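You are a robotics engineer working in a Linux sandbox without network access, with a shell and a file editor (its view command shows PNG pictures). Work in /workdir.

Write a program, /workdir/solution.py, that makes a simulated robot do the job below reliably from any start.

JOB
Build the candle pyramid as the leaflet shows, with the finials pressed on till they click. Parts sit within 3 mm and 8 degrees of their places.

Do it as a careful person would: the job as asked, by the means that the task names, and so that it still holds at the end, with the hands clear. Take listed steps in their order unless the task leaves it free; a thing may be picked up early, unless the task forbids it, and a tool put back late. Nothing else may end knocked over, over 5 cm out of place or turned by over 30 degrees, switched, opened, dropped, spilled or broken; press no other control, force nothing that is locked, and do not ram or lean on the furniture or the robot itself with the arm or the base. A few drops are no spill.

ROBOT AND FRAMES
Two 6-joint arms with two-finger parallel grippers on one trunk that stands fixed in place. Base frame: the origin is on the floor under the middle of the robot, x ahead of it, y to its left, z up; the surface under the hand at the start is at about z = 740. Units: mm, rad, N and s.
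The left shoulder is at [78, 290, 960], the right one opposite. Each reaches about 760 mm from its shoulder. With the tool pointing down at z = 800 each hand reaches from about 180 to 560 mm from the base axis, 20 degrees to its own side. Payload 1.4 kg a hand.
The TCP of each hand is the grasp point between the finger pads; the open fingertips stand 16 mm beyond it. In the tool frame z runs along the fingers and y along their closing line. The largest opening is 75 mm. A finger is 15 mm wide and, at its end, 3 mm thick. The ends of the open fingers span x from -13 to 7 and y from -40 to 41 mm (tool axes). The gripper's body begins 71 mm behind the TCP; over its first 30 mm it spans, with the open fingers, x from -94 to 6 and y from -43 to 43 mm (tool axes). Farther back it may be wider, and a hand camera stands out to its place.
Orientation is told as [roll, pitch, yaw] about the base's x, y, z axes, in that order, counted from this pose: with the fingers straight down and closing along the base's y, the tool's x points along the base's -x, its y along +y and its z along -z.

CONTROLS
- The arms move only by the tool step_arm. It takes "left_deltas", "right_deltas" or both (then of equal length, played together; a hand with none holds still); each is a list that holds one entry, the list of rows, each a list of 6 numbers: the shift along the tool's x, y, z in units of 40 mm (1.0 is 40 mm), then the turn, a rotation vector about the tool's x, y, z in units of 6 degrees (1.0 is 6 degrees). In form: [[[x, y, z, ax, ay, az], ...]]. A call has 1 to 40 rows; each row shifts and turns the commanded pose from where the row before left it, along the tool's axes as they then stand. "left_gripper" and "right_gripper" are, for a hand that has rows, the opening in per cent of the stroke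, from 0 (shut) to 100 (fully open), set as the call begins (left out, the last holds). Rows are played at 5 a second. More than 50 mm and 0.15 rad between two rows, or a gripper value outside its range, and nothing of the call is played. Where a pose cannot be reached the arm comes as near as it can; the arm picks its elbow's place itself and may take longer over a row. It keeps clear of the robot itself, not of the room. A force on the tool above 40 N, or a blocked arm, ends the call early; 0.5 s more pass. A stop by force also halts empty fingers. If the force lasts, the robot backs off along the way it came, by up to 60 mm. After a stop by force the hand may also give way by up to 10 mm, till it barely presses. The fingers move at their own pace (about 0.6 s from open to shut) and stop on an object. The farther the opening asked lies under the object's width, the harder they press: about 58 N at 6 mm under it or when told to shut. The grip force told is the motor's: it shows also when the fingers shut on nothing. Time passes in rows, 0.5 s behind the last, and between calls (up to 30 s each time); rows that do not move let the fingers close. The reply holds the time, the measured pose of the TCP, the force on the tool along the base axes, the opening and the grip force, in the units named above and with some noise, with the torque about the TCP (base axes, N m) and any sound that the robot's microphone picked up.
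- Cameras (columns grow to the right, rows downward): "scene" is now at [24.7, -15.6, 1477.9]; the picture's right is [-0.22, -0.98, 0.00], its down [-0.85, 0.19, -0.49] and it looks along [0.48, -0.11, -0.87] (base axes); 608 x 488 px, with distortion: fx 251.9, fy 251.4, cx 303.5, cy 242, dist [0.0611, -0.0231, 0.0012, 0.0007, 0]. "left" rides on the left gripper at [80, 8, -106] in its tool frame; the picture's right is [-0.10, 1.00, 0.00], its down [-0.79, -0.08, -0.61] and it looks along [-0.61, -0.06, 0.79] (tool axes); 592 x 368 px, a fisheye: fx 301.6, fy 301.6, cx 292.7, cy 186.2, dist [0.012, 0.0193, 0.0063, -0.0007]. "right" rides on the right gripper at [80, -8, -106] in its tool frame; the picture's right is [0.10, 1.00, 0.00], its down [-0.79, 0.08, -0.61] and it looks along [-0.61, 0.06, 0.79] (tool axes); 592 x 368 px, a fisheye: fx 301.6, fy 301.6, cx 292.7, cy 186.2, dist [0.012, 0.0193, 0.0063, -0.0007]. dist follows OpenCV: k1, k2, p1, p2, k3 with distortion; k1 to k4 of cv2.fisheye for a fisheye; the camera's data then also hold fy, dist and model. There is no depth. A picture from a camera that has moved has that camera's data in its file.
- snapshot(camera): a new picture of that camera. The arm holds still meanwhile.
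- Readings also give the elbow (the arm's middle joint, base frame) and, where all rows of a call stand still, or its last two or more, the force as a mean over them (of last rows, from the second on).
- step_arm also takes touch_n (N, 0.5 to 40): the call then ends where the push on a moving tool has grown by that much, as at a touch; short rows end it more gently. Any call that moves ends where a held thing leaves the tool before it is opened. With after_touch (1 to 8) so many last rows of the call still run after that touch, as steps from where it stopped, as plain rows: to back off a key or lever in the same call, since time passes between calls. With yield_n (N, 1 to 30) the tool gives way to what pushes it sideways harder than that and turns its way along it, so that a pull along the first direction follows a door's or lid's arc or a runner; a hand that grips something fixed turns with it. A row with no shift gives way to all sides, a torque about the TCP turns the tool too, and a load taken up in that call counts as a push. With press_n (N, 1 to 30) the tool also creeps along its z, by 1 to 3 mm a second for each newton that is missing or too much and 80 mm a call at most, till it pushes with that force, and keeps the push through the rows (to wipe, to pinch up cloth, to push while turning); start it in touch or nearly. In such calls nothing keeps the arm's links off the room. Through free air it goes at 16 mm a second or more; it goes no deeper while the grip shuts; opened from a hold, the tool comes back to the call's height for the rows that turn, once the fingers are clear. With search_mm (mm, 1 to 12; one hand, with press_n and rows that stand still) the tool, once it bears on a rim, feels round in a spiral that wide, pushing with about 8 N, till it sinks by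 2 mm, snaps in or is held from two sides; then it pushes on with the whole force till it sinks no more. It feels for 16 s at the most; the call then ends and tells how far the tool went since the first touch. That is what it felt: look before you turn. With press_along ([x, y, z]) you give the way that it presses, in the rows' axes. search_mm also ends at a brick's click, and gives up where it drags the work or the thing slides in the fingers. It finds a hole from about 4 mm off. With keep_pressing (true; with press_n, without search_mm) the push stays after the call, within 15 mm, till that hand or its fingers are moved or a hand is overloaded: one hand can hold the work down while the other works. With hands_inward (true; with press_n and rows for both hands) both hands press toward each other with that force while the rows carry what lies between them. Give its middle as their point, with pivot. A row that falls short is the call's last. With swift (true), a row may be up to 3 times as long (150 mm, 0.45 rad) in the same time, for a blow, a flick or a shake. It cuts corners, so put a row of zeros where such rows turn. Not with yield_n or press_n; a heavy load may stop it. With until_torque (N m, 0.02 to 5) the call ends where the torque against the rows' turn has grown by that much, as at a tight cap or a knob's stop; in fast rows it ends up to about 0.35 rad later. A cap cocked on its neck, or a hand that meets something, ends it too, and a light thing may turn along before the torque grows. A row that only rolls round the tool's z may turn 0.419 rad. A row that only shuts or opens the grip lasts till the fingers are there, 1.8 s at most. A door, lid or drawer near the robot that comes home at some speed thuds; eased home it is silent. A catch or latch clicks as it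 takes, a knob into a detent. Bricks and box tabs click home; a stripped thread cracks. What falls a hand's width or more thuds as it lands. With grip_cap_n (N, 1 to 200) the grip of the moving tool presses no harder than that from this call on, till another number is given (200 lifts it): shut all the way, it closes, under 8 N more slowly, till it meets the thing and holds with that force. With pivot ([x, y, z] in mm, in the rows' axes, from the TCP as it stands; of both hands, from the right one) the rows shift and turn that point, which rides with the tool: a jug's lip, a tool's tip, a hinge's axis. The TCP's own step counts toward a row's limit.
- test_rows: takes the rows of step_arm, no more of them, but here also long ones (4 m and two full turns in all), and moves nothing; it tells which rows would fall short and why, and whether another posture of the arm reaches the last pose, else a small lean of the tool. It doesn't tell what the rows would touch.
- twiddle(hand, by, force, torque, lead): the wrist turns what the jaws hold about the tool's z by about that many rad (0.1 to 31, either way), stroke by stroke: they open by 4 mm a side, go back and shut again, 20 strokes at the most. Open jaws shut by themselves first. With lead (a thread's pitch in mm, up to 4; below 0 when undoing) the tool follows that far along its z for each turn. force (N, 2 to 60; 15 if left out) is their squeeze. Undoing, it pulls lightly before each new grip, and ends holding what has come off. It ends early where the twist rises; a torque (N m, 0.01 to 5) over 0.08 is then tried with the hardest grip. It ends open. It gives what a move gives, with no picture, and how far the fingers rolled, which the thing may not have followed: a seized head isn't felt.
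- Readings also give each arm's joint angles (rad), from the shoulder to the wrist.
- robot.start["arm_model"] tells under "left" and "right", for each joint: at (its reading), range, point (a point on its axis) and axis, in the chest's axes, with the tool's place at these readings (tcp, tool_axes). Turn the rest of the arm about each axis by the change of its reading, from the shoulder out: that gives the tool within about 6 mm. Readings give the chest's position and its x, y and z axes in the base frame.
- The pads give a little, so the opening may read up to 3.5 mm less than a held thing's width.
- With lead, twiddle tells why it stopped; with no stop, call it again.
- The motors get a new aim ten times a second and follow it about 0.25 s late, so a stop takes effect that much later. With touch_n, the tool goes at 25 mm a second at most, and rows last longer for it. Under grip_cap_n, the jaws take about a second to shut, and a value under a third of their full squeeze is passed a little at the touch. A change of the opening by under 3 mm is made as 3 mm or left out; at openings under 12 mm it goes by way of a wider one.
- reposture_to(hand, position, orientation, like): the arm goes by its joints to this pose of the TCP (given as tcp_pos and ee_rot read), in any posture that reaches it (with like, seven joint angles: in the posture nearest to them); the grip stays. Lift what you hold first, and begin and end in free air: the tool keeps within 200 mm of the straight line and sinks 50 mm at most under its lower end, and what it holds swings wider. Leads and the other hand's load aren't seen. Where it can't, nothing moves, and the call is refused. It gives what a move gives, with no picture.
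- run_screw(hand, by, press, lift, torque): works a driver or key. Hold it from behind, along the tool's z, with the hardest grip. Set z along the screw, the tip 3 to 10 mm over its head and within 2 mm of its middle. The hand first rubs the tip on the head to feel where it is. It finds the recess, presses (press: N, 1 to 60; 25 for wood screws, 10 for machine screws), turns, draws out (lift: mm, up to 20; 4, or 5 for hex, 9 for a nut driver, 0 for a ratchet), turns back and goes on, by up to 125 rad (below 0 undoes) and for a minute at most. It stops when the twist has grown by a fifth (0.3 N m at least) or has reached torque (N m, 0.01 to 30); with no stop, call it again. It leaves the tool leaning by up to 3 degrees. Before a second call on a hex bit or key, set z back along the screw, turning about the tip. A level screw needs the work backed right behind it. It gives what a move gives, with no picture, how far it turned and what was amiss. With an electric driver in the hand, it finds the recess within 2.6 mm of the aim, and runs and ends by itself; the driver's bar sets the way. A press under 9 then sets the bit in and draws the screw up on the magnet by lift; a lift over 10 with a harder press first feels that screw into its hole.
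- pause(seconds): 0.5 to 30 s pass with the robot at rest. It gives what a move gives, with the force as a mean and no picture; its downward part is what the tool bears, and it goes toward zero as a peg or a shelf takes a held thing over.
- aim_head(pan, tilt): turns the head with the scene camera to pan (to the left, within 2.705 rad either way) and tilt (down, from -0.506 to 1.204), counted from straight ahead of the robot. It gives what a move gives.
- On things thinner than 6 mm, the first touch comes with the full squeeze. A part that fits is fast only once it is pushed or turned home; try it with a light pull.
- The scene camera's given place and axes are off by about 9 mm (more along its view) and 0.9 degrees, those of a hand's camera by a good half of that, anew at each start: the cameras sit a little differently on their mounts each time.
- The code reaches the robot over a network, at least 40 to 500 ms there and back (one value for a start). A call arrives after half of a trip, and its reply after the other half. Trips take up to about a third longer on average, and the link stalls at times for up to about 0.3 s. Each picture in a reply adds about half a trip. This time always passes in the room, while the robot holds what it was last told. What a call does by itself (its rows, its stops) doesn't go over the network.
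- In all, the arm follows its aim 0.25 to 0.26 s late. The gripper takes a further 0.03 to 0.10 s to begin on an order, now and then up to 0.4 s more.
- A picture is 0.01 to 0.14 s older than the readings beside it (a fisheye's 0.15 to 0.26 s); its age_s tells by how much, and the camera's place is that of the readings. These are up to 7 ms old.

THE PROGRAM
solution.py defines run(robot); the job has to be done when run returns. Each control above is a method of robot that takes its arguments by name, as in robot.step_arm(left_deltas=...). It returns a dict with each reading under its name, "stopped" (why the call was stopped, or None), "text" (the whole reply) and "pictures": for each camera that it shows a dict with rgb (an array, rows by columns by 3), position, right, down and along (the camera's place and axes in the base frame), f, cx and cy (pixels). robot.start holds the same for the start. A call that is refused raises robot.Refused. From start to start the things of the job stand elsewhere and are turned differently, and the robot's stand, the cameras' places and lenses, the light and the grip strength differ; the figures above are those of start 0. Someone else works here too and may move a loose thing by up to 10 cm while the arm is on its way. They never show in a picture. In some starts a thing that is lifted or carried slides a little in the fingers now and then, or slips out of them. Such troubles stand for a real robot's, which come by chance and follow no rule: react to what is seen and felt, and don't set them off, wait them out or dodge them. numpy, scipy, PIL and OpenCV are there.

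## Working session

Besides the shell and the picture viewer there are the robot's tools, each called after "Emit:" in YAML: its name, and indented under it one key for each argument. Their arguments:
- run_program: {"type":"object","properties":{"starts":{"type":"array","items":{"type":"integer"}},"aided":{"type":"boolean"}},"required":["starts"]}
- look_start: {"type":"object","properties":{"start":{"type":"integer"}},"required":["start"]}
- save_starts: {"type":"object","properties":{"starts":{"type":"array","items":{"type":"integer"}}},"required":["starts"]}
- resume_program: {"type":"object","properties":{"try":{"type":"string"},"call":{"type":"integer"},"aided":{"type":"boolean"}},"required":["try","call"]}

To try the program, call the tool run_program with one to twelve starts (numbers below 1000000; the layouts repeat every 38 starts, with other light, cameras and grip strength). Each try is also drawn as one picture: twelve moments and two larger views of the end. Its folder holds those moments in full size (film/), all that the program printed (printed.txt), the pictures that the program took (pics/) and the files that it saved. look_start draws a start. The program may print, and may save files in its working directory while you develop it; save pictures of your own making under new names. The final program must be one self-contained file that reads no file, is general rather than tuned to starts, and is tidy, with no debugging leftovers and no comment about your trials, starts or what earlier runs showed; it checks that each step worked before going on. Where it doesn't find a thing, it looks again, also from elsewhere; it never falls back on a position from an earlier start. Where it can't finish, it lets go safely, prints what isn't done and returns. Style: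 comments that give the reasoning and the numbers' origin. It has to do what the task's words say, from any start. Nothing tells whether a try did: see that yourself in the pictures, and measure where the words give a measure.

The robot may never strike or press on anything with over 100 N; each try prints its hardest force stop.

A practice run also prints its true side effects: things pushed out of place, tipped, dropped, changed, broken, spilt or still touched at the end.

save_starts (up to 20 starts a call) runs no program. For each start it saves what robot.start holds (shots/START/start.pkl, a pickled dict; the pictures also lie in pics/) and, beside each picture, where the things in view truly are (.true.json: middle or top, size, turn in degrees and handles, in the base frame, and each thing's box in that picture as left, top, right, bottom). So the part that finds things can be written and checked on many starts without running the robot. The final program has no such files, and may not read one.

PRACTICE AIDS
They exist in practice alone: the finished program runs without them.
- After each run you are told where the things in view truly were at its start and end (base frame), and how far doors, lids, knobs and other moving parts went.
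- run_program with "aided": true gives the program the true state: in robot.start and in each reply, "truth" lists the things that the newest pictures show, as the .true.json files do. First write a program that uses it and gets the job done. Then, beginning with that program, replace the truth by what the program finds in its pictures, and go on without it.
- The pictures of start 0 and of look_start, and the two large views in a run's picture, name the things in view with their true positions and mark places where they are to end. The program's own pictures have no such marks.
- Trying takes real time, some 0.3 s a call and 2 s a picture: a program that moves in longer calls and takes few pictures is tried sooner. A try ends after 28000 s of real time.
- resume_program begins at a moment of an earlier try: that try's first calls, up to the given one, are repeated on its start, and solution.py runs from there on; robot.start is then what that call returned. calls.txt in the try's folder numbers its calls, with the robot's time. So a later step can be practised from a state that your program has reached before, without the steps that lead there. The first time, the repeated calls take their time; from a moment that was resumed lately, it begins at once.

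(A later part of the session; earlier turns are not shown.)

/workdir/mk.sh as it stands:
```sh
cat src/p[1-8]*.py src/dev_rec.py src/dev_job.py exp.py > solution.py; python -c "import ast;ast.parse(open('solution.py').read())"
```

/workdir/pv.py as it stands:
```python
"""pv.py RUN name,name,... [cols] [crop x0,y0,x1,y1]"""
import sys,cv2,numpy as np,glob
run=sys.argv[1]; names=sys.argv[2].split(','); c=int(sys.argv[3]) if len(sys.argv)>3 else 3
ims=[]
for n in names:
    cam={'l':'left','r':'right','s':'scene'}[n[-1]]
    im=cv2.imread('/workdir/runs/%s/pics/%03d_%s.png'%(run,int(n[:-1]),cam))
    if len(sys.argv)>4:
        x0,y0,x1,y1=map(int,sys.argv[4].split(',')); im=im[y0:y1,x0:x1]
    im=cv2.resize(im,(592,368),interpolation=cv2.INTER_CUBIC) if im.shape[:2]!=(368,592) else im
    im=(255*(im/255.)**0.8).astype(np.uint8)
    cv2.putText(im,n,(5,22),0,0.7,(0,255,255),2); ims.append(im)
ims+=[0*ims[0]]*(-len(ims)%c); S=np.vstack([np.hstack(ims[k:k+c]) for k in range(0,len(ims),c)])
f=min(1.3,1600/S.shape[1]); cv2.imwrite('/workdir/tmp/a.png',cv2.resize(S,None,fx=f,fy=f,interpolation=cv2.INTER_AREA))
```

```bash
cd /workdir && cat src/p7_hands.py
```

```text
# ---------------------------------------------------------------- handling

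# A held part's slack in the tool's axes. The pads leave it least along and about their own plane.
GRIPPED = np.array([1.0, 0.3, 1.0, 0.5 * DEG, 1.5 * DEG, 0.5 * DEG])
GLIMPSE = 0.05  # the least share of a thing that is worth fitting
AIM = 0.65  # how well a part is lined up before it goes down; the chamfers catch nearly twice that
APART = 45  # how far the arms keep from each other: each is known to a centimetre, and sways as much


class Seat(Thing):
    """A place for a part. Its mouths are the heights over it at which the part has to find a hole or a pin."""

    def __init__(self, shape, parent, local, mouths=()):
        super().__init__(shape, local, FIXED, parent)
        self.mouths, self.lift = mouths, max(mouths, default=0) + 22
        self.holds, self.rest = None, 0.0 if mouths else np.inf     # the grasps here, the cost of the way on

    def find_holds(self, arms, relief):
        self.holds = Holds(arms, self, relief, RELEASE_ROOM if self.mouths else PICK_ROOM, max(self.lift, HOVER), False)
        return self.holds

    def tool(self, part, height):
        """The tool's pose that has the held part so high over the seat."""
        return shifted(self.pose @ inverse(part.local), height * UP)

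    def offset(self, part):
        return part.place - self.place

    def aside(self, part):
        return np.hypot(*self.offset(part)[:2])

    def has(self, part, within):
        # No part can be too low, nor can the shaft be aside in its two holes, so that is mostly the look's error.
        x, y, z = part.middle - self.middle
        aside = np.hypot(x, y) * (0.35 if self.shape is SHAFT and within < 10 else 1)
        return np.hypot(aside, max(z, -0.4 * z)) < within and tilt_of(part.pose) < 2 * within * DEG

    def keep(self, part):
        """Counts the part as built in here."""
        part.hang(self.parent, part.pose, SEATED)
        part.foot = self.local[:3, 3]
        part.reseat()


def points_near(things, point):
    """Twenty points on the things, the more of them the nearer to that point."""
    points = np.vstack([moved(thing.pose, thing.shape.skin) for thing in things])
    points = points[np.argsort(np.linalg.norm(points - point, axis=1))]
    return points[np.int32(np.geomspace(0.02, 0.5, 20) * len(points))]


def stands_in(part, rack):
    return part.shape is SHAFT and rack.shape.distance(moved(inverse(rack.pose), part.place[None]))[0] < 1


class Handler(Bench):
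    """Looks at parts, picks them up and puts them into their seats."""

    def other(self, arm):
        return self.arms[arm is self.arms[0]]

    def relief(self, without=(), besides=()):
        things = [thing for thing in self.things if thing not in without and thing.parent not in self.arms]
        return Relief([*things, *besides], self.clutter)

    def unease(self, tools):
        """A cost for tool poses within some 30 degrees of one that had trouble, so that a new try differs."""
        return sum(4 * (np.linalg.norm((tools - pose)[..., 3], axis=-1) < 70)
                   * np.exp(-((tools - pose)[..., :3] ** 2).sum((-1, -2)) / 0.6) for pose in self.mishaps)

    def way(self, arm, goal):
        """The way up, across and down to a set of joint angles, and how near it comes to the other arm."""
        way = over_the_top(arm, goal, self.relief())
        return way, distance_between(arm, np.vstack(way), self.other(arm))

    def travel(self, arm, goal, opening=None):
        (up, across, down), distance = self.way(arm, goal)
        if distance < 12 and distance < distance_between(arm, arm.angles, self.other(arm)) - 3:
            raise Trouble("the arms are in each other's way")
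        if len(up) > 1:
            arm.follow(up[1:])
        arm.drop_trim()
        arm.sweep(down[0], opening)
        if len(down) > 1:
            arm.settle(arm.pose_at(down[0]), arm.place, 2.0)
            arm.follow(down[1:])
        self.check_hold(arm)

    def park(self, arm):
        """Parks the arm, after the other one if that has the freer way."""
        other = self.other(arm)
        if not arm.is_parked():
            distance = self.way(arm, arm.parked)[1]
            if distance < APART and not other.is_parked() and self.way(other, other.parked)[1] > distance:
                self.travel(other, other.parked)
            self.travel(arm, arm.parked)

    def draw_back(self, arm):
        """Shifts a hand that is near the other arm by 40 mm, the way that gains most distance from the start."""
        other = self.other(arm)
        if distance_between(arm, arm.angles, other) < APART:
            goals = arm.angles_at(shifted(arm.pose, 40 * BALL[BALL[:, 2] >= 0]))
            relief, ways = self.relief(), [between(arm.angles, goal, 4) for goal in goals[arm.leeway(goals) > 0]]
            ways = [way for way in ways if relief.gaps(arm_points(arm, way), below=8.0).min() >= 8]
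            if ways:
                arm.follow(max(ways, key=lambda way: distance_between(arm, way, other)), learn=False)

    def check_hold(self, arm):
        if arm.held and arm.opening < arm.grip_width - 3:
            name, arm.held = arm.held.shape.name, None
            self.things = [thing for thing in self.things if thing.parent is not arm]
            raise Changed(f"the {name} has left the fingers")

    def look(self, arms, subjects, wary=False, earlier=()):
        """Measures the subjects, and the large things near them, in a new picture of each arm and in earlier ones.

        It gives the quality of each subject in each picture, or nan where it is hidden. A wary
        look does not go by glimpses, and makes sure that those large things have not been moved.
        """
        views = self.views = [*(View(self.picture(arm.name), arm.mount, FIXED, arm) for arm in arms), *earlier]
        self.check_hold(arms[0])
        for arm, view in zip(arms, views):
            view.screen_with(arm.hand + arm.body() + self.other(arm).hand + [Thing(WRIST, self.other(arm).pose, FIXED)])
        near = sorted((thing for thing in self.large() if thing not in subjects),
                      key=lambda thing: np.linalg.norm(thing.middle - subjects[0].middle))
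        pairs, held = [], arms[0].held
        for view in views:
            shown = [thing for thing in near[:3] if visible(view, thing, self.things) > 0.3][:2]
            shown += [thing for thing in subjects if visible(view, thing, self.things) > (0.25 if wary else GLIMPSE)]
            pairs += [(view, thing) for thing in shown]
        slacks = {thing: thing.slack for subject in subjects for thing in subject.chain()
                  if thing in self.things and thing.foot is None}
        best = None
        for doubt in (1, 3, 10):
            # A part may have slid in the fingers or on the bench, so a poor fit gets a wider search.
            for thing in self.things:
                thing.reseat()
            for thing, slack in slacks.items():
                thing.slack = slack * (doubt if thing is held else min(doubt, 3))
            fits = dict(zip(pairs, measure(pairs, self.things)))
            for thing, slack in slacks.items():
                thing.slack = slack
            # That may also go astray, so it counts only if it fits clearly better.
            merit = sum(fit.quality * min(fit.count / 60, 1) for fit in fits.values())
            if best is None or merit > best[0] + 0.05:
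                best = merit, fits, {node: node.local for pair in pairs for end in pair for node in end.chain()}
            _, fits, poses = best
            for node, local in poses.items():
                node.local = local
            telling = {pair: fit.quality for pair, fit in fits.items() if fit.count >= Fit.FEWEST}
            qualities = np.array([[telling.get((view, thing), np.nan) for view in views] for thing in subjects])
            if not (qualities < GOOD).any() or doubt > 1 and ((qualities[-1] > GOOD).any() or not held):
                break
        seen(self, views, fits, subjects)  #DEV
        for arm in arms:
            arm.keep_trim()
        for (_, thing), fit in fits.items() if wary else ():
            if thing not in subjects and fit.share > 0.4 and fit.quality < 0.7 * GOOD:
                raise Changed(f"the {thing.shape.name} is not where it was seen")
        return qualities

    def see(self, arms, part, landmarks=(), earlier=()):
        """Measures a part against some landmarks. One at least has to show, and the first has to fit if it does."""
        qualities = self.look(arms, [*landmarks, self.whole(part)], earlier=earlier)
        good = (qualities > GOOD).any(1)
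        if landmarks and not good[0] and (qualities[0] > 0).any():
            raise Changed("the pyramid is not as it was")
        if part is arms[0].held and not part.shape.is_small and (qualities[-1, 1:] < 0.6 * GOOD).any():
            self.find_swing(part)
            raise Trouble(f"the {part.shape.name} has swung in the fingers")
        if not good[-1] or landmarks and not good[:-1].any():
            raise Trouble(f"the {(landmarks[0] if good[-1] else part).shape.name} is not where it was expected")
        return qualities

    def find_swing(self, part):
        """Tells whether it finds how far a held part has swung between the pads, which its own camera hardly sees."""
        pads = part.parent.pose @ frame(10 * UP)
        poses = pads @ frame(rotation=turn_y(np.arange(-64, 65, 8) * DEG)) @ inverse(pads) @ part.pose
        for view in self.views:
            view.hang(None, view.pose, FIXED)
        trials = [double(part, sigmas(4, 3, 3, 3), pose) for pose in poses]
        qualities = [min(fit.quality for fit in measure([(view, trial) for view in self.views[::-1]], self.things))
                     for trial in trials]
        note("  swing", np.array(qualities))  #DEV
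        if max(qualities) > GOOD:
            part.hang(part.parent, trials[np.argmax(qualities)].pose, GRIPPED)
        return max(qualities) > GOOD

    def see_over(self, arms, seat, mouth, doubtful):
        """Measures the held part against its seat. That takes two directions; in doubt, the other hand gives both."""
        qualities = self.see(arms, arms[0].held, self.landmarks(seat))
        if doubtful and seat.shape is TREE:
            self.find_spin()
        blind = visible(self.views[0], self.landmarks(seat)[0], self.things) <= GLIMPSE
        if len(arms) > 1 and (doubtful or blind or not qualities[-1, 1] > GOOD):
            first = self.views[1]
            first.hang(None, first.pose, arms[1].slack)
            self.observe(arms[0], seat, seat.place + (mouth + 5) * UP, first.place)
            self.see(arms, arms[0].held, self.landmarks(seat), [first])

    def landmarks(self, seat):
        """What shows where a seat is: the pyramid as a whole, then the parts that the new one has to meet."""
        mates = self.all({CROWN: PILLAR, FINIAL: CROWN, SHAFT: TURNTABLE}.get(seat.shape))
        return [self.whole(thing) for thing in dict.fromkeys([self.one(BASE), *mates, seat.parent])]

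    def identify(self, arm, part):
        """Makes sure from close by that the part lies as it was thought to. Small ones are easily mistaken."""
        middle, axis = part.middle, part.pose[:3, 2]
        quality, pose = self.look([arm], [part], wary=True)[0, 0], part.pose
        if np.isnan(quality):
            return
        self.things.remove(part)
        if part.shape.is_small or quality < GOOD:
            trials = [self.try_pose(part.shape, guess, self.views, 1.0)
                      for guess in guesses(part.shape, pose, part.shape.rests())]
            quality, pose = max([(quality + 0.05, pose)] + trials, key=lambda trial: trial[0])
        if quality < GOOD + 0.05:
            self.mirages.append(middle)
            raise Changed(f"the {part.shape.name} is not where it was seen")
        part.hang(part.parent, pose, part.slack)
        self.things.append(part)
        if np.linalg.norm(part.middle - middle) > 8 or pose[:3, 2] @ axis < np.cos(15 * DEG):
            raise Trouble(f"the {part.shape.name} lies otherwise than it seemed")

    def grasp(self, arm, part, tool, opening, width):
        """Grips the part with the tool at that pose, as it is relative to the part. Gives the pose last aimed at."""
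        offset, axis = shifted(tool, -part.middle), part.pose[:3, 2]
        self.park(self.other(arm))
        self.travel(arm, arm.angles_at(shifted(tool, HOVER * UP)), opening)
        if any(thing.parent is part for thing in self.things):
            self.see([arm], part)
        else:
            self.identify(arm, part)

        def goal(height):
            swing = wrapped(bearing(part.pose[:3, 2]) - bearing(axis)) * (axis[2] < 0.6)
            return frame(part.middle + height * UP, turn_z(swing)) @ offset

        arm.settle(goal(HOVER), arm.place, 2.0)
        arm.glide(goal(0.5))
        # In the shade between the fingers a dark part shows only faintly.
        if self.look([arm], [self.whole(part)])[0, 0] < 0.6 * GOOD:
            raise Trouble(f"the {part.shape.name} is not between the fingers")
        arm.settle(goal(0), arm.place, 1.2)
        note("   at grasp", arm.place - goal(0)[:3, 3])  #DEV
        arm.grip(0)
        note("   opening", arm.opening, width, twist_of(inverse(arm.pose) @ part.pose)[:3])  #DEV
        if not width - 5.5 < arm.opening < width + 2:
            shut = arm.opening
            arm.grip(opening)
            raise Trouble(f"the fingers shut to {shut:.0f} mm on the {part.shape.name}")
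        return goal(0)

    def take(self, arm, part, crossing):
        """Counts the gripped part as held. The pads have turned it straight about the point between them."""
        local = inverse(arm.pose) @ part.pose
        crossing, axis = moved(local, crossing), local[:3, 2]
        straight = unit(axis * ([0, 1, 0] if abs(axis[1]) > 0.75 else [1, 0, 1]))
        local = frame(crossing * [1, 0, 1], turn_between(axis, straight)) @ shifted(local, -crossing)
        part.hang(arm, arm.pose @ local, GRIPPED)
        arm.held, arm.grip_width = part, arm.opening

    def lift(self, arm):
        """Lifts the held part. The shaft can bind in its sleeve and take the rack along; then both are set down."""
        part, start = arm.held, arm.angles
        sleeves = [Seat(SHAFT, rack, inverse(rack.pose) @ part.pose)
                   for rack in self.all(LONG_RACK) if stands_in(part, rack)]
        arm.glide(shifted(arm.pose, (56 if sleeves else 30) * UP), 6.0, learn=False)
        for sleeve in sleeves:
            self.look(self.observe(arm, sleeve, part.place), [part])
            if self.has_risen(sleeve.parent, part.pose @ inverse(sleeve.local)):
                arm.follow(between(arm.angles, start, 10), learn=False)
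                part.hang(None, sleeve.pose, STANDING)
                self.release(arm)
                raise Changed("the rack has come along with the shaft")
        self.see([arm], part)

    def has_risen(self, rack, pose):
        """Whether the rack fits the latest pictures clearly better near that pose in the air than where it stood."""
        trials = [double(rack, 3 * STANDING), double(rack, sigmas(5, 8, 4, 5), pose)]
        qualities = [max([GOOD] + [fit.quality for fit in measure([(view, trial) for view in self.views], self.things)])
                     for trial in trials]
        note("  rack", np.array(qualities), trials[0].place - rack.place, trials[1].place - rack.place)  #DEV
        return qualities[1] > qualities[0] + 0.05 and trials[1].place[2] > TABLE + 8

    def observe(self, worker, seat, point, first=None):
        """Brings the other hand to where it best sees how far a point is from a first eye, or else the worker's."""
        arm, relief = self.other(worker), self.relief()
        angles = viewpoints(arm, point)
        angles = angles[body_gaps(arm, angles, hand_points(75)[::12]) > 40]
        angles = np.vstack([some[relief.gaps(arm_points(arm, some), below=22.0) >= 20]
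                            for some in np.array_split(angles, 8)])
        eyes = moved(arm.pose_at(angles), arm.mount[None, :3, 3])[:, 0]
        sight = unit(point - (moved(worker.pose, worker.mount[:3, 3]) if first is None else first))
        # The parts' long edges are upright, so a level angle between the two sights counts most.
        merits = np.linalg.norm(np.cross(unit(point - eyes), sight) * [0.5, 0.5, 1], axis=1)
        merits /= (np.linalg.norm(point - eyes, axis=1) + 100) * (1 + self.unease(arm.pose_at(angles)) / 4)
        axis = moved(inverse(arm.pose_at(angles)) @ worker.held.pose, np.outer((0.3, 0.6, 0.9), seat.shape.height * UP))
        for own, at in zip([*FINGERS, PALM], np.outer((-37.5, 37.5, 0), (0, 1, 0))):
            merits *= 1 - 0.7 * own.hides(axis.reshape(-1, 3) - at, arm.mount[:3, 3] - at, 0).reshape(-1, 3).mean(1)
        mates = self.all(PILLAR) if seat.shape is CROWN else [seat.parent]
        blocking = [thing for thing in self.things if thing not in (worker.held, *mates)]
        blocking += worker.hand + [Thing(WRIST, worker.pose, FIXED)]
        on_part, on_mates = points_near([worker.held], point), points_near(mates, point)
        checked = np.zeros(len(merits), bool)
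        while len(merits) and merits.max() > 0:
            best = merits.argmax()
            if checked[best]:
                way = np.vstack(over_the_top(arm, angles[best], relief))
                if distance_between(arm, way, worker) > APART:
                    note("   observer", eyes[best] - point, merits[best] * 300, len(merits), checked.sum())  #DEV
                    self.travel(arm, angles[best], 75)
                    return [worker, arm]
                merits[best] = 0
            elif distance_between(arm, angles[best], worker, seat.offset(worker.held)[2]) > APART:
                same = np.linalg.norm(eyes - eyes[best], axis=1) < 1
                merits[same] *= (unhidden(on_part, eyes[best], blocking + mates)
                                 * (0.2 + unhidden(on_mates, eyes[best], blocking + [worker.held])) / 1.2)
                checked |= same
            else:
                merits[best] = 0
        return [worker]

    def place(self, arm, seat):
        """Brings the held part into the seat, but for a last bit that it slides by itself. Gives the watching arms."""
        part, arms = arm.held, [arm]
        # A shaft that was taken anew may still be through the crown.
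        mouths = [mouth for mouth in seat.mouths if mouth < seat.offset(part)[2] + 20 or seat.aside(part) > 10]
        if len(mouths) == len(seat.mouths):
            self.travel(arm, arm.angles_at(seat.tool(part, seat.lift)))
            arm.settle(seat.tool(part, seat.lift), part.place, 2.0)
        if seat.parent:
            arms = self.observe(arm, seat, seat.place + (np.mean(mouths or 10) + 5) * UP)
            self.see(arms, part, self.landmarks(seat))
        else:
            self.look(arms, [part])
        if not mouths:
            arm.settle(seat.tool(part, seat.lift), part.place, 1.0)
            arm.glide(seat.tool(part, -2), 5.0, learn=False)
        for mouth in mouths:
            if not any(self.enter(arms, seat, mouth, attempt > 0) for attempt in range(4)):
                raise Trouble(f"the {part.shape.name} does not go in")
        if seat.offset(part)[2] > 4.5 and part.shape not in (TREE, PILLAR, FINIAL, SHAFT):
            step = arm.nudge(seat.tool(part, 1), part.place, 1.0, 0, 1.5 * DEG)
            arm.follow(between(arm.angles, arm.angles + step, 4), learn=False)
            note("   lowered", seat.offset(part))  #DEV
        return arms

    def enter(self, arms, seat, mouth, doubtful):
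        """Lines the held part up over a mouth and dips it in. If it meets the rim, it is raised again."""
        arm, part = arms[0], arms[0].held
        if np.isinf(pose_costs(arm, seat.tool(part, 1)[None], self.relief(), arm.opening + 2, 0, 0)[0]):
            raise Trouble(f"the {part.shape.name} has slid in the fingers")
        # The crown meets four tenons at once and the shaft two holes, so these two have to be straighter.
        askew = (0.5 if part.shape in (CROWN, SHAFT) else 1.2) * DEG
        if seat.offset(part)[2] > mouth + 11:
            arm.settle(seat.tool(part, seat.offset(part)[2]), part.place, 2.0, askew=askew)
            arm.glide(seat.tool(part, mouth + 6), 6.0)
        # At its second mouth the shaft is led by the first, where nudges would mostly bind it.
        led = mouth < seat.mouths[0]
        for attempt in range(3 if led else 6):
            arc = arm.rates(part.place)[:, 1]
            if attempt or not led:
                goal = shifted(seat.tool(part, mouth), 5 * arc / arc[2])
                arm.settle(goal, part.place, (0.65 + led) * AIM, 2.5, askew)
            self.see_over(arms, seat, mouth, doubtful)
            arc, over = arm.rates(part.place)[:, 1], seat.offset(part)[2] - mouth
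            miss = np.hypot(*(seat.offset(part) - arc / arc[2] * over)[:2])
            tilt = turn_vector(part.pose[:3, :3] @ seat.pose[:3, :3].T) * [1, 1, part.shape is CROWN]
            note("   miss", (seat.offset(part) - arc / arc[2] * over)[:2], "h", over, tilt / DEG)  #DEV
            if miss > 15:
                raise Trouble(f"the {part.shape.name} has been pushed aside")
            if miss < (1 + led) * AIM and 0.5 < over < 9 and np.linalg.norm(tilt) < (1.5 + led) * askew:
                break
        if miss > 2.5 * (1 + led) * AIM or over > 12 or np.linalg.norm(tilt) > 3 * DEG:
            return False
        for _ in range(2):
            if seat.offset(part)[2] > mouth - 2:
                arm.dip(seat.offset(part)[2] - mouth + 4, part.place)
                note("   dipped", seat.offset(part) - mouth * UP)  #DEV
        self.look(arms, [*self.landmarks(seat), part])
        note("   seen", seat.offset(part) - mouth * UP)  #DEV
        depth, aside = mouth - seat.offset(part)[2], seat.aside(part)
        # The turntable tips under a tree before its peg is far in.
        deep = depth > 1.5 and aside < (min(1 + 0.4 * depth, 3) if part.shape is TREE else 3)
        caught = depth > 0.7 and aside < (2 if led or part.shape in (PILLAR, CANDLE) else 1) * AIM
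        if (deep or caught) and (part.shape is not PILLAR or self.press(arm, seat)):
            return True
        arm.glide(shifted(arm.pose, (mouth + 7 - seat.offset(part)[2]) * UP), 4.0, learn=False)
        return False

    def press(self, arm, seat):
        """Presses the held part down ever harder, and tells whether that has worked.

        A finial has to click, a candle has to reach the bottom, and a pillar has to be so far in that it cannot topple.
        """
        part, home = arm.held, False
        # Taking back a push of over 20 N can pop a part off again, so a new grasp is tried first.
        most = min(20 + 8 * part.presses, 40)
        part.presses += 1
        with contextlib.suppress(Stopped):
            for force in (3, 6, 9) if part.shape is PILLAR else range(4, most + 1, 4):
                arm.push(force, part.place, 2.0 * (force < 10 and part.shape is not FINIAL))
                note("   push", force, seat.offset(part))  #DEV
                height = seat.offset(part)[2] + Arm.GIVE * force
                home = {PILLAR: height < 7, CANDLE: force >= 12 and height < 1}.get(part.shape, part.clicked)
                if home:
                    break
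        home = home or part.clicked
        arm.relax()
        return home

    def check_entry(self, arms, seat):
        """Raises if a pressed candle has skidded onto the rim or in the fingers. The readings sink then as well.

        It has to be seen to be out, since lifting one that is fast would lift the base.
        """
        part = arms[0].held
        qualities = self.look(arms, [*self.landmarks(seat), part])[-1]
        shown = self.find_swing(part) if (qualities < 0.6 * GOOD).any() else (qualities > GOOD).any()
        note("  entry", part.shape.name, seat.offset(part), qualities, shown)  #DEV
        if shown and (seat.offset(part)[2] > seat.mouths[-1] - 2.5 or seat.aside(part) > 5):
            raise Trouble(f"the {part.shape.name} has missed its hole")

    def release(self, arm):
        try:
            with contextlib.suppress(Stopped):
                arm.relax()
            arm.grip(arm.opening + 2 + RELEASE_ROOM)
        finally:
            arm.held = None
        arm.follow(ascent(arm, arm.angles, self.relief(), 3)[1:])
```

```bash
cd /workdir && python pv.py 058_start2064 261r,275l,286l,287r,306l,324r,358r,374r,380r,389r,397l,418r 3
```

```text
(no output)
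```

View /workdir/tmp/a.png

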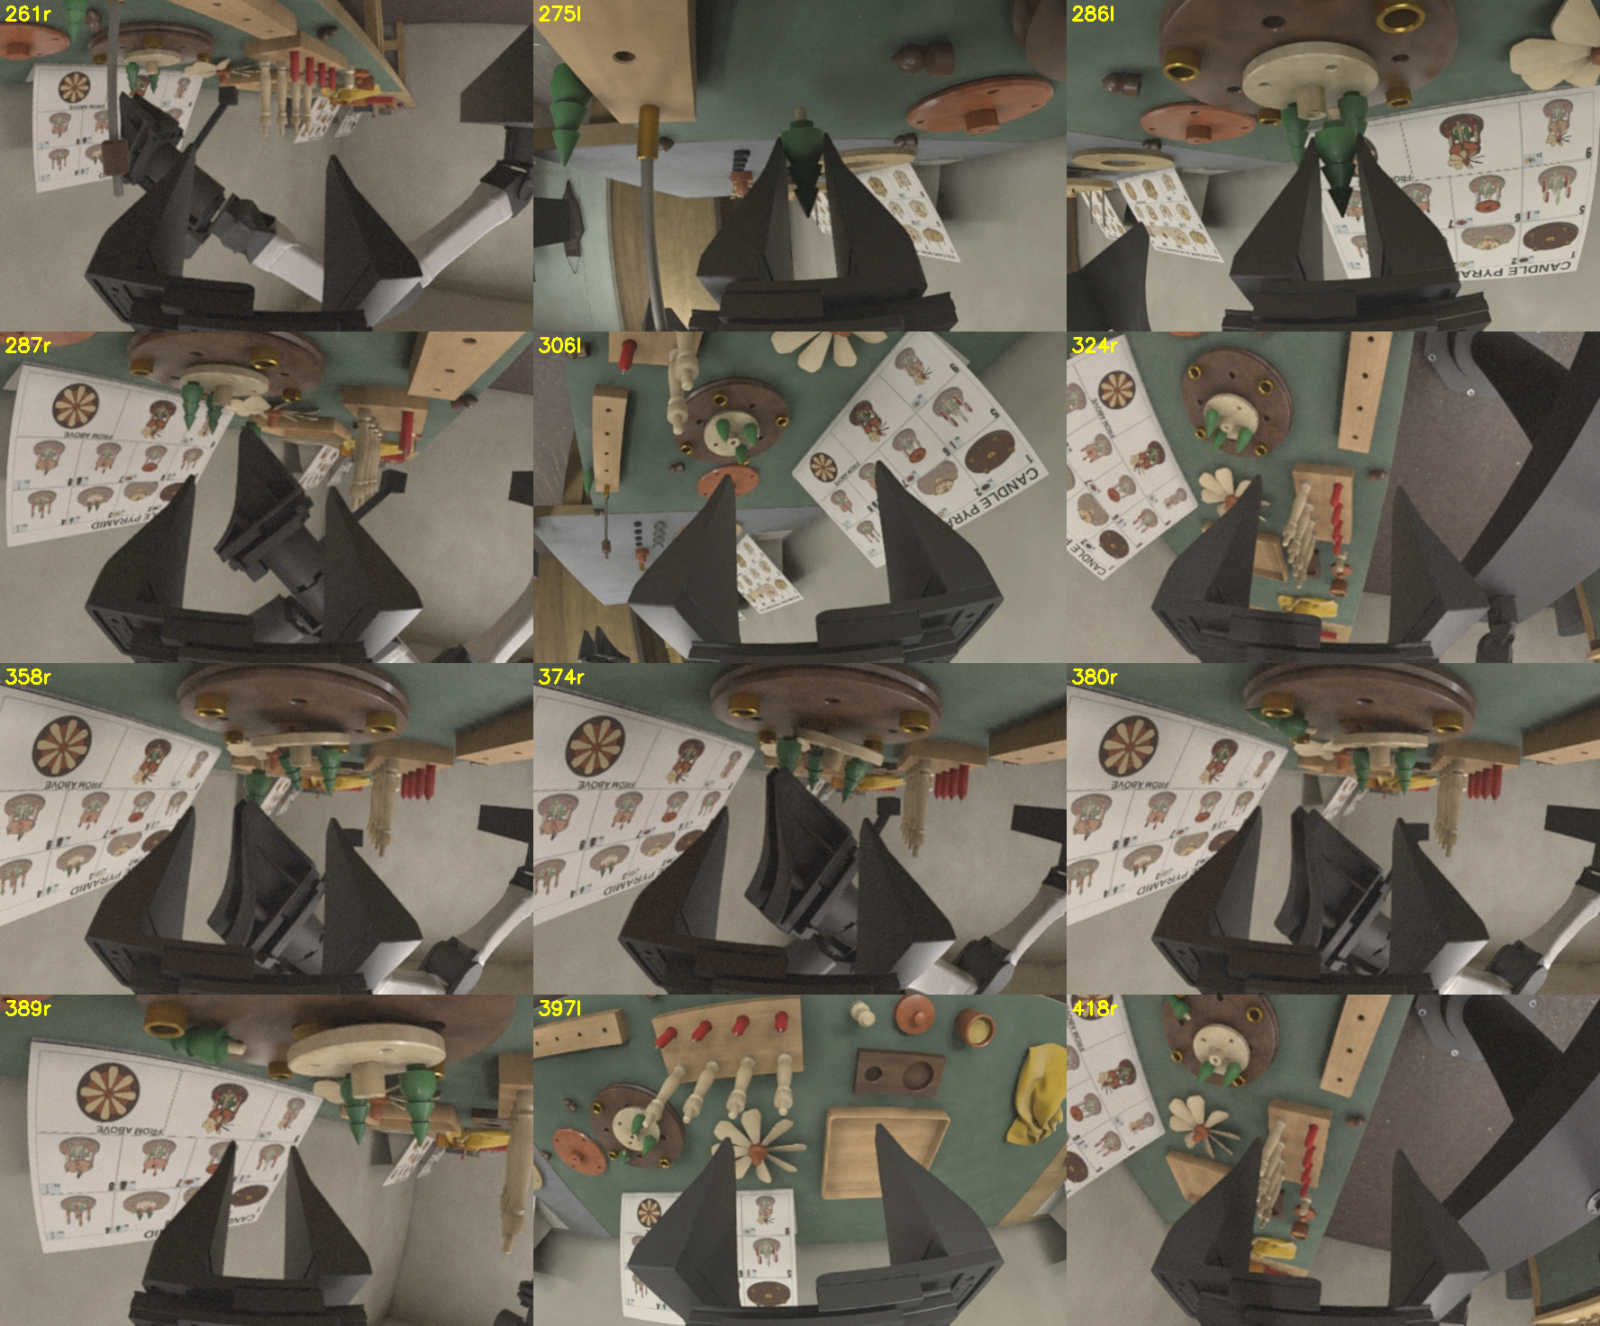

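```bash
cd /workdir && python pv.py 058_start2064 333l,337l,343l,357l,365l,369l,373l,379l,370r,374r,366r,358r 3 150,0,446,184; (bash mk.sh; cp solution.py tmp/dev_v3.py; cp tmp/final_v3.py solution.py; SRC=/workdir/tmp/dev_v3.py nohup python rf.py 058_start2064 820 > tmp/rf2064.out 2>&1 &) 
```

```text
(no output)
```

View /workdir/tmp/a.png

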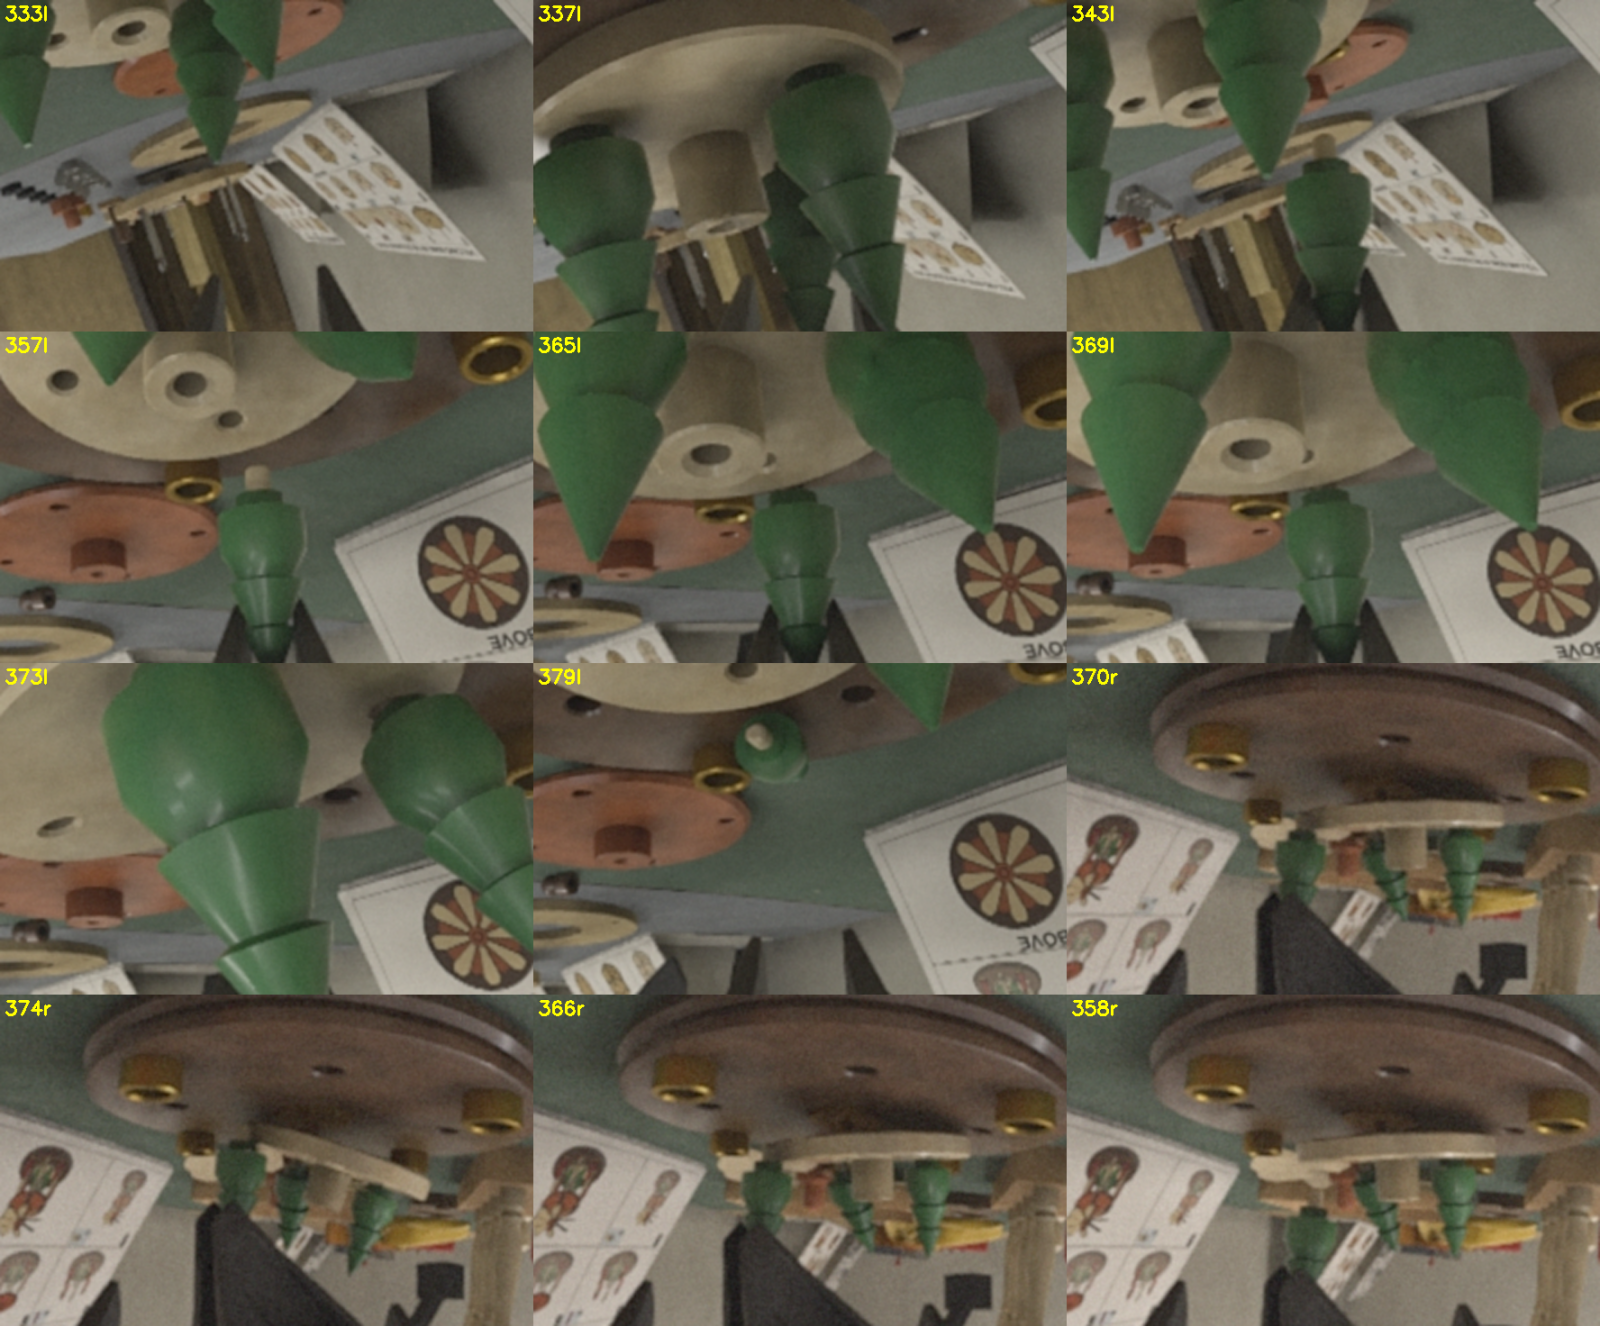

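```bash
cd /workdir && python - <<'E'
import cv2,numpy as np
R='/workdir/runs/058_start2064/pics/'
ims=[]
for n in ['260_left','286_left','308_left','310_left','312_left','326_right','328_right','333_left','337_left','343_left','357_left','399_left']:
    im=cv2.imread(R+n+'.png')[::-1,::-1].copy(); im=(255*(im/255.)**0.8).astype(np.uint8); cv2.putText(im,n,(5,22),0,0.7,(0,255,255),2); ims.append(im)
cv2.imwrite('/workdir/tmp/a.png',np.vstack([np.hstack(ims[k:k+3]) for k in range(0,12,3)]))
E
awk '$1>=260' runs/rf2064/log.txt | cut -c1-170 | grep -v "settle" | head -70
```

```text
(no output)
```

View /workdir/tmp/a.png

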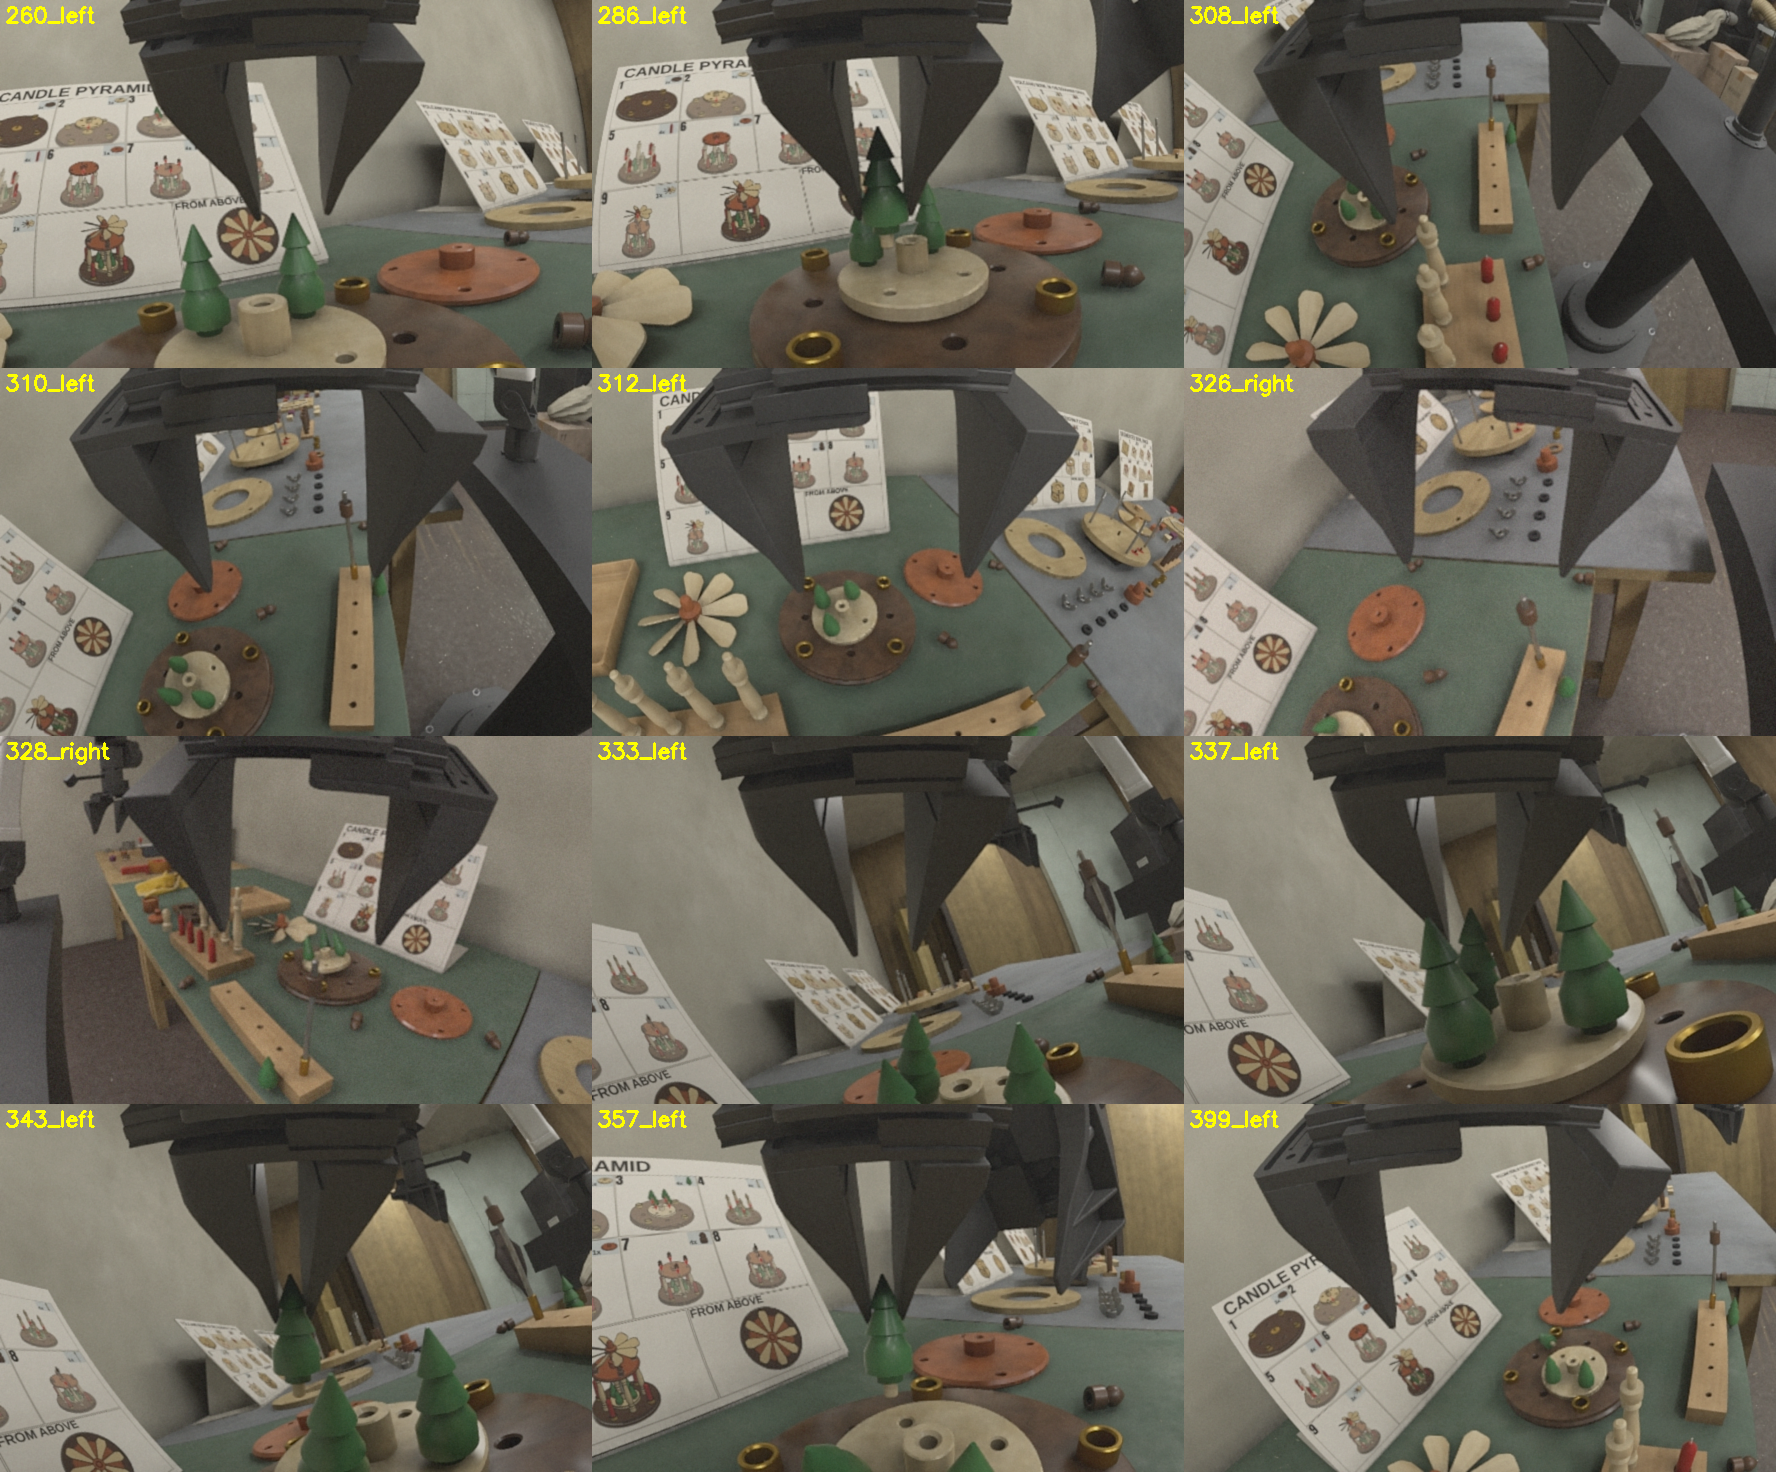

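```bash
cd /workdir && sleep 45; cat tmp/rf2064.out; tail -30 runs/rf2064/log.txt | cut -c1-170 | grep -v "settle"
```

```text
   0   pin left [0. 0. 0. 0. 0. 0.] None
   0   pin right [0. 0. 0. 0. 0. 0.] None
   7   find base 0.66/0.76@[626, 13, 756] 0.25/0.41@[272, -240, 756]
   7   find crown 0.92/0.89@[647, -183, 753] 0.19/0.37@[456, 168, 752]
   7   find vane wheel 0.94/0.69@[656, 228, 763] 0.27/0.33@[848, -52, 763]
   7   find turntable 0.87/0.88@[446, -253, 753] 0.31/0.54@[652, -412, 753]
   7   find long rack 0.94/0.77@[397, -59, 753] 0.94/0.66@[397, -59, 753]
   7   find wide rack 0.82/0.61@[456, 214, 752] 0.48/0.58@[500, 171, 753]
  56   find long rack 0.89/0.77@[395, -56, 753] 0.60/0.46@[398, 8, 753]
  56   find wide rack 0.69/0.51@[443, 216, 752] 0.37/0.42@[480, 172, 752]
  59   find leaflet 0.73/0.00@[840, 92, 877] 0.73/0.00@[840, 92, 877]
  59   find candle 0.89/0.00@[421, 142, 777] 0.87/0.00@[418, 190, 777] 0.86/0.00@[412, 286, 776] 0.85/0.00@[416, 238, 777] 0.13/0.00@[472, 193, 777]
  59   find pillar 0.77/0.00@[472, 193, 823] 0.77/0.00@[475, 145, 823] 0.75/0.00@[475, 145, 823] 0.75/0.00@[466, 289, 822] 0.74/0.00@[470, 241, 822]
  59   find fan shaft 0.61/0.00@[391, -151, 825] 0.13/0.00@[400, 39, 825]
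  59   find tree 0.70/0.65@[462, -3, 767] 0.67/0.64@[468, -150, 767] 0.62/0.66@[357, -131, 767] 0.54/0.51@[392, 346, 767]
  59   find finial 0.80/0.78@[520, -113, 748] 0.81/0.67@[357, 117, 748] 0.78/0.67@[642, -289, 748] 0.80/0.58@[362, -293, 748] 0.44/0.47@[473, 399, 748]
  59 CHECKPOINT survey
```

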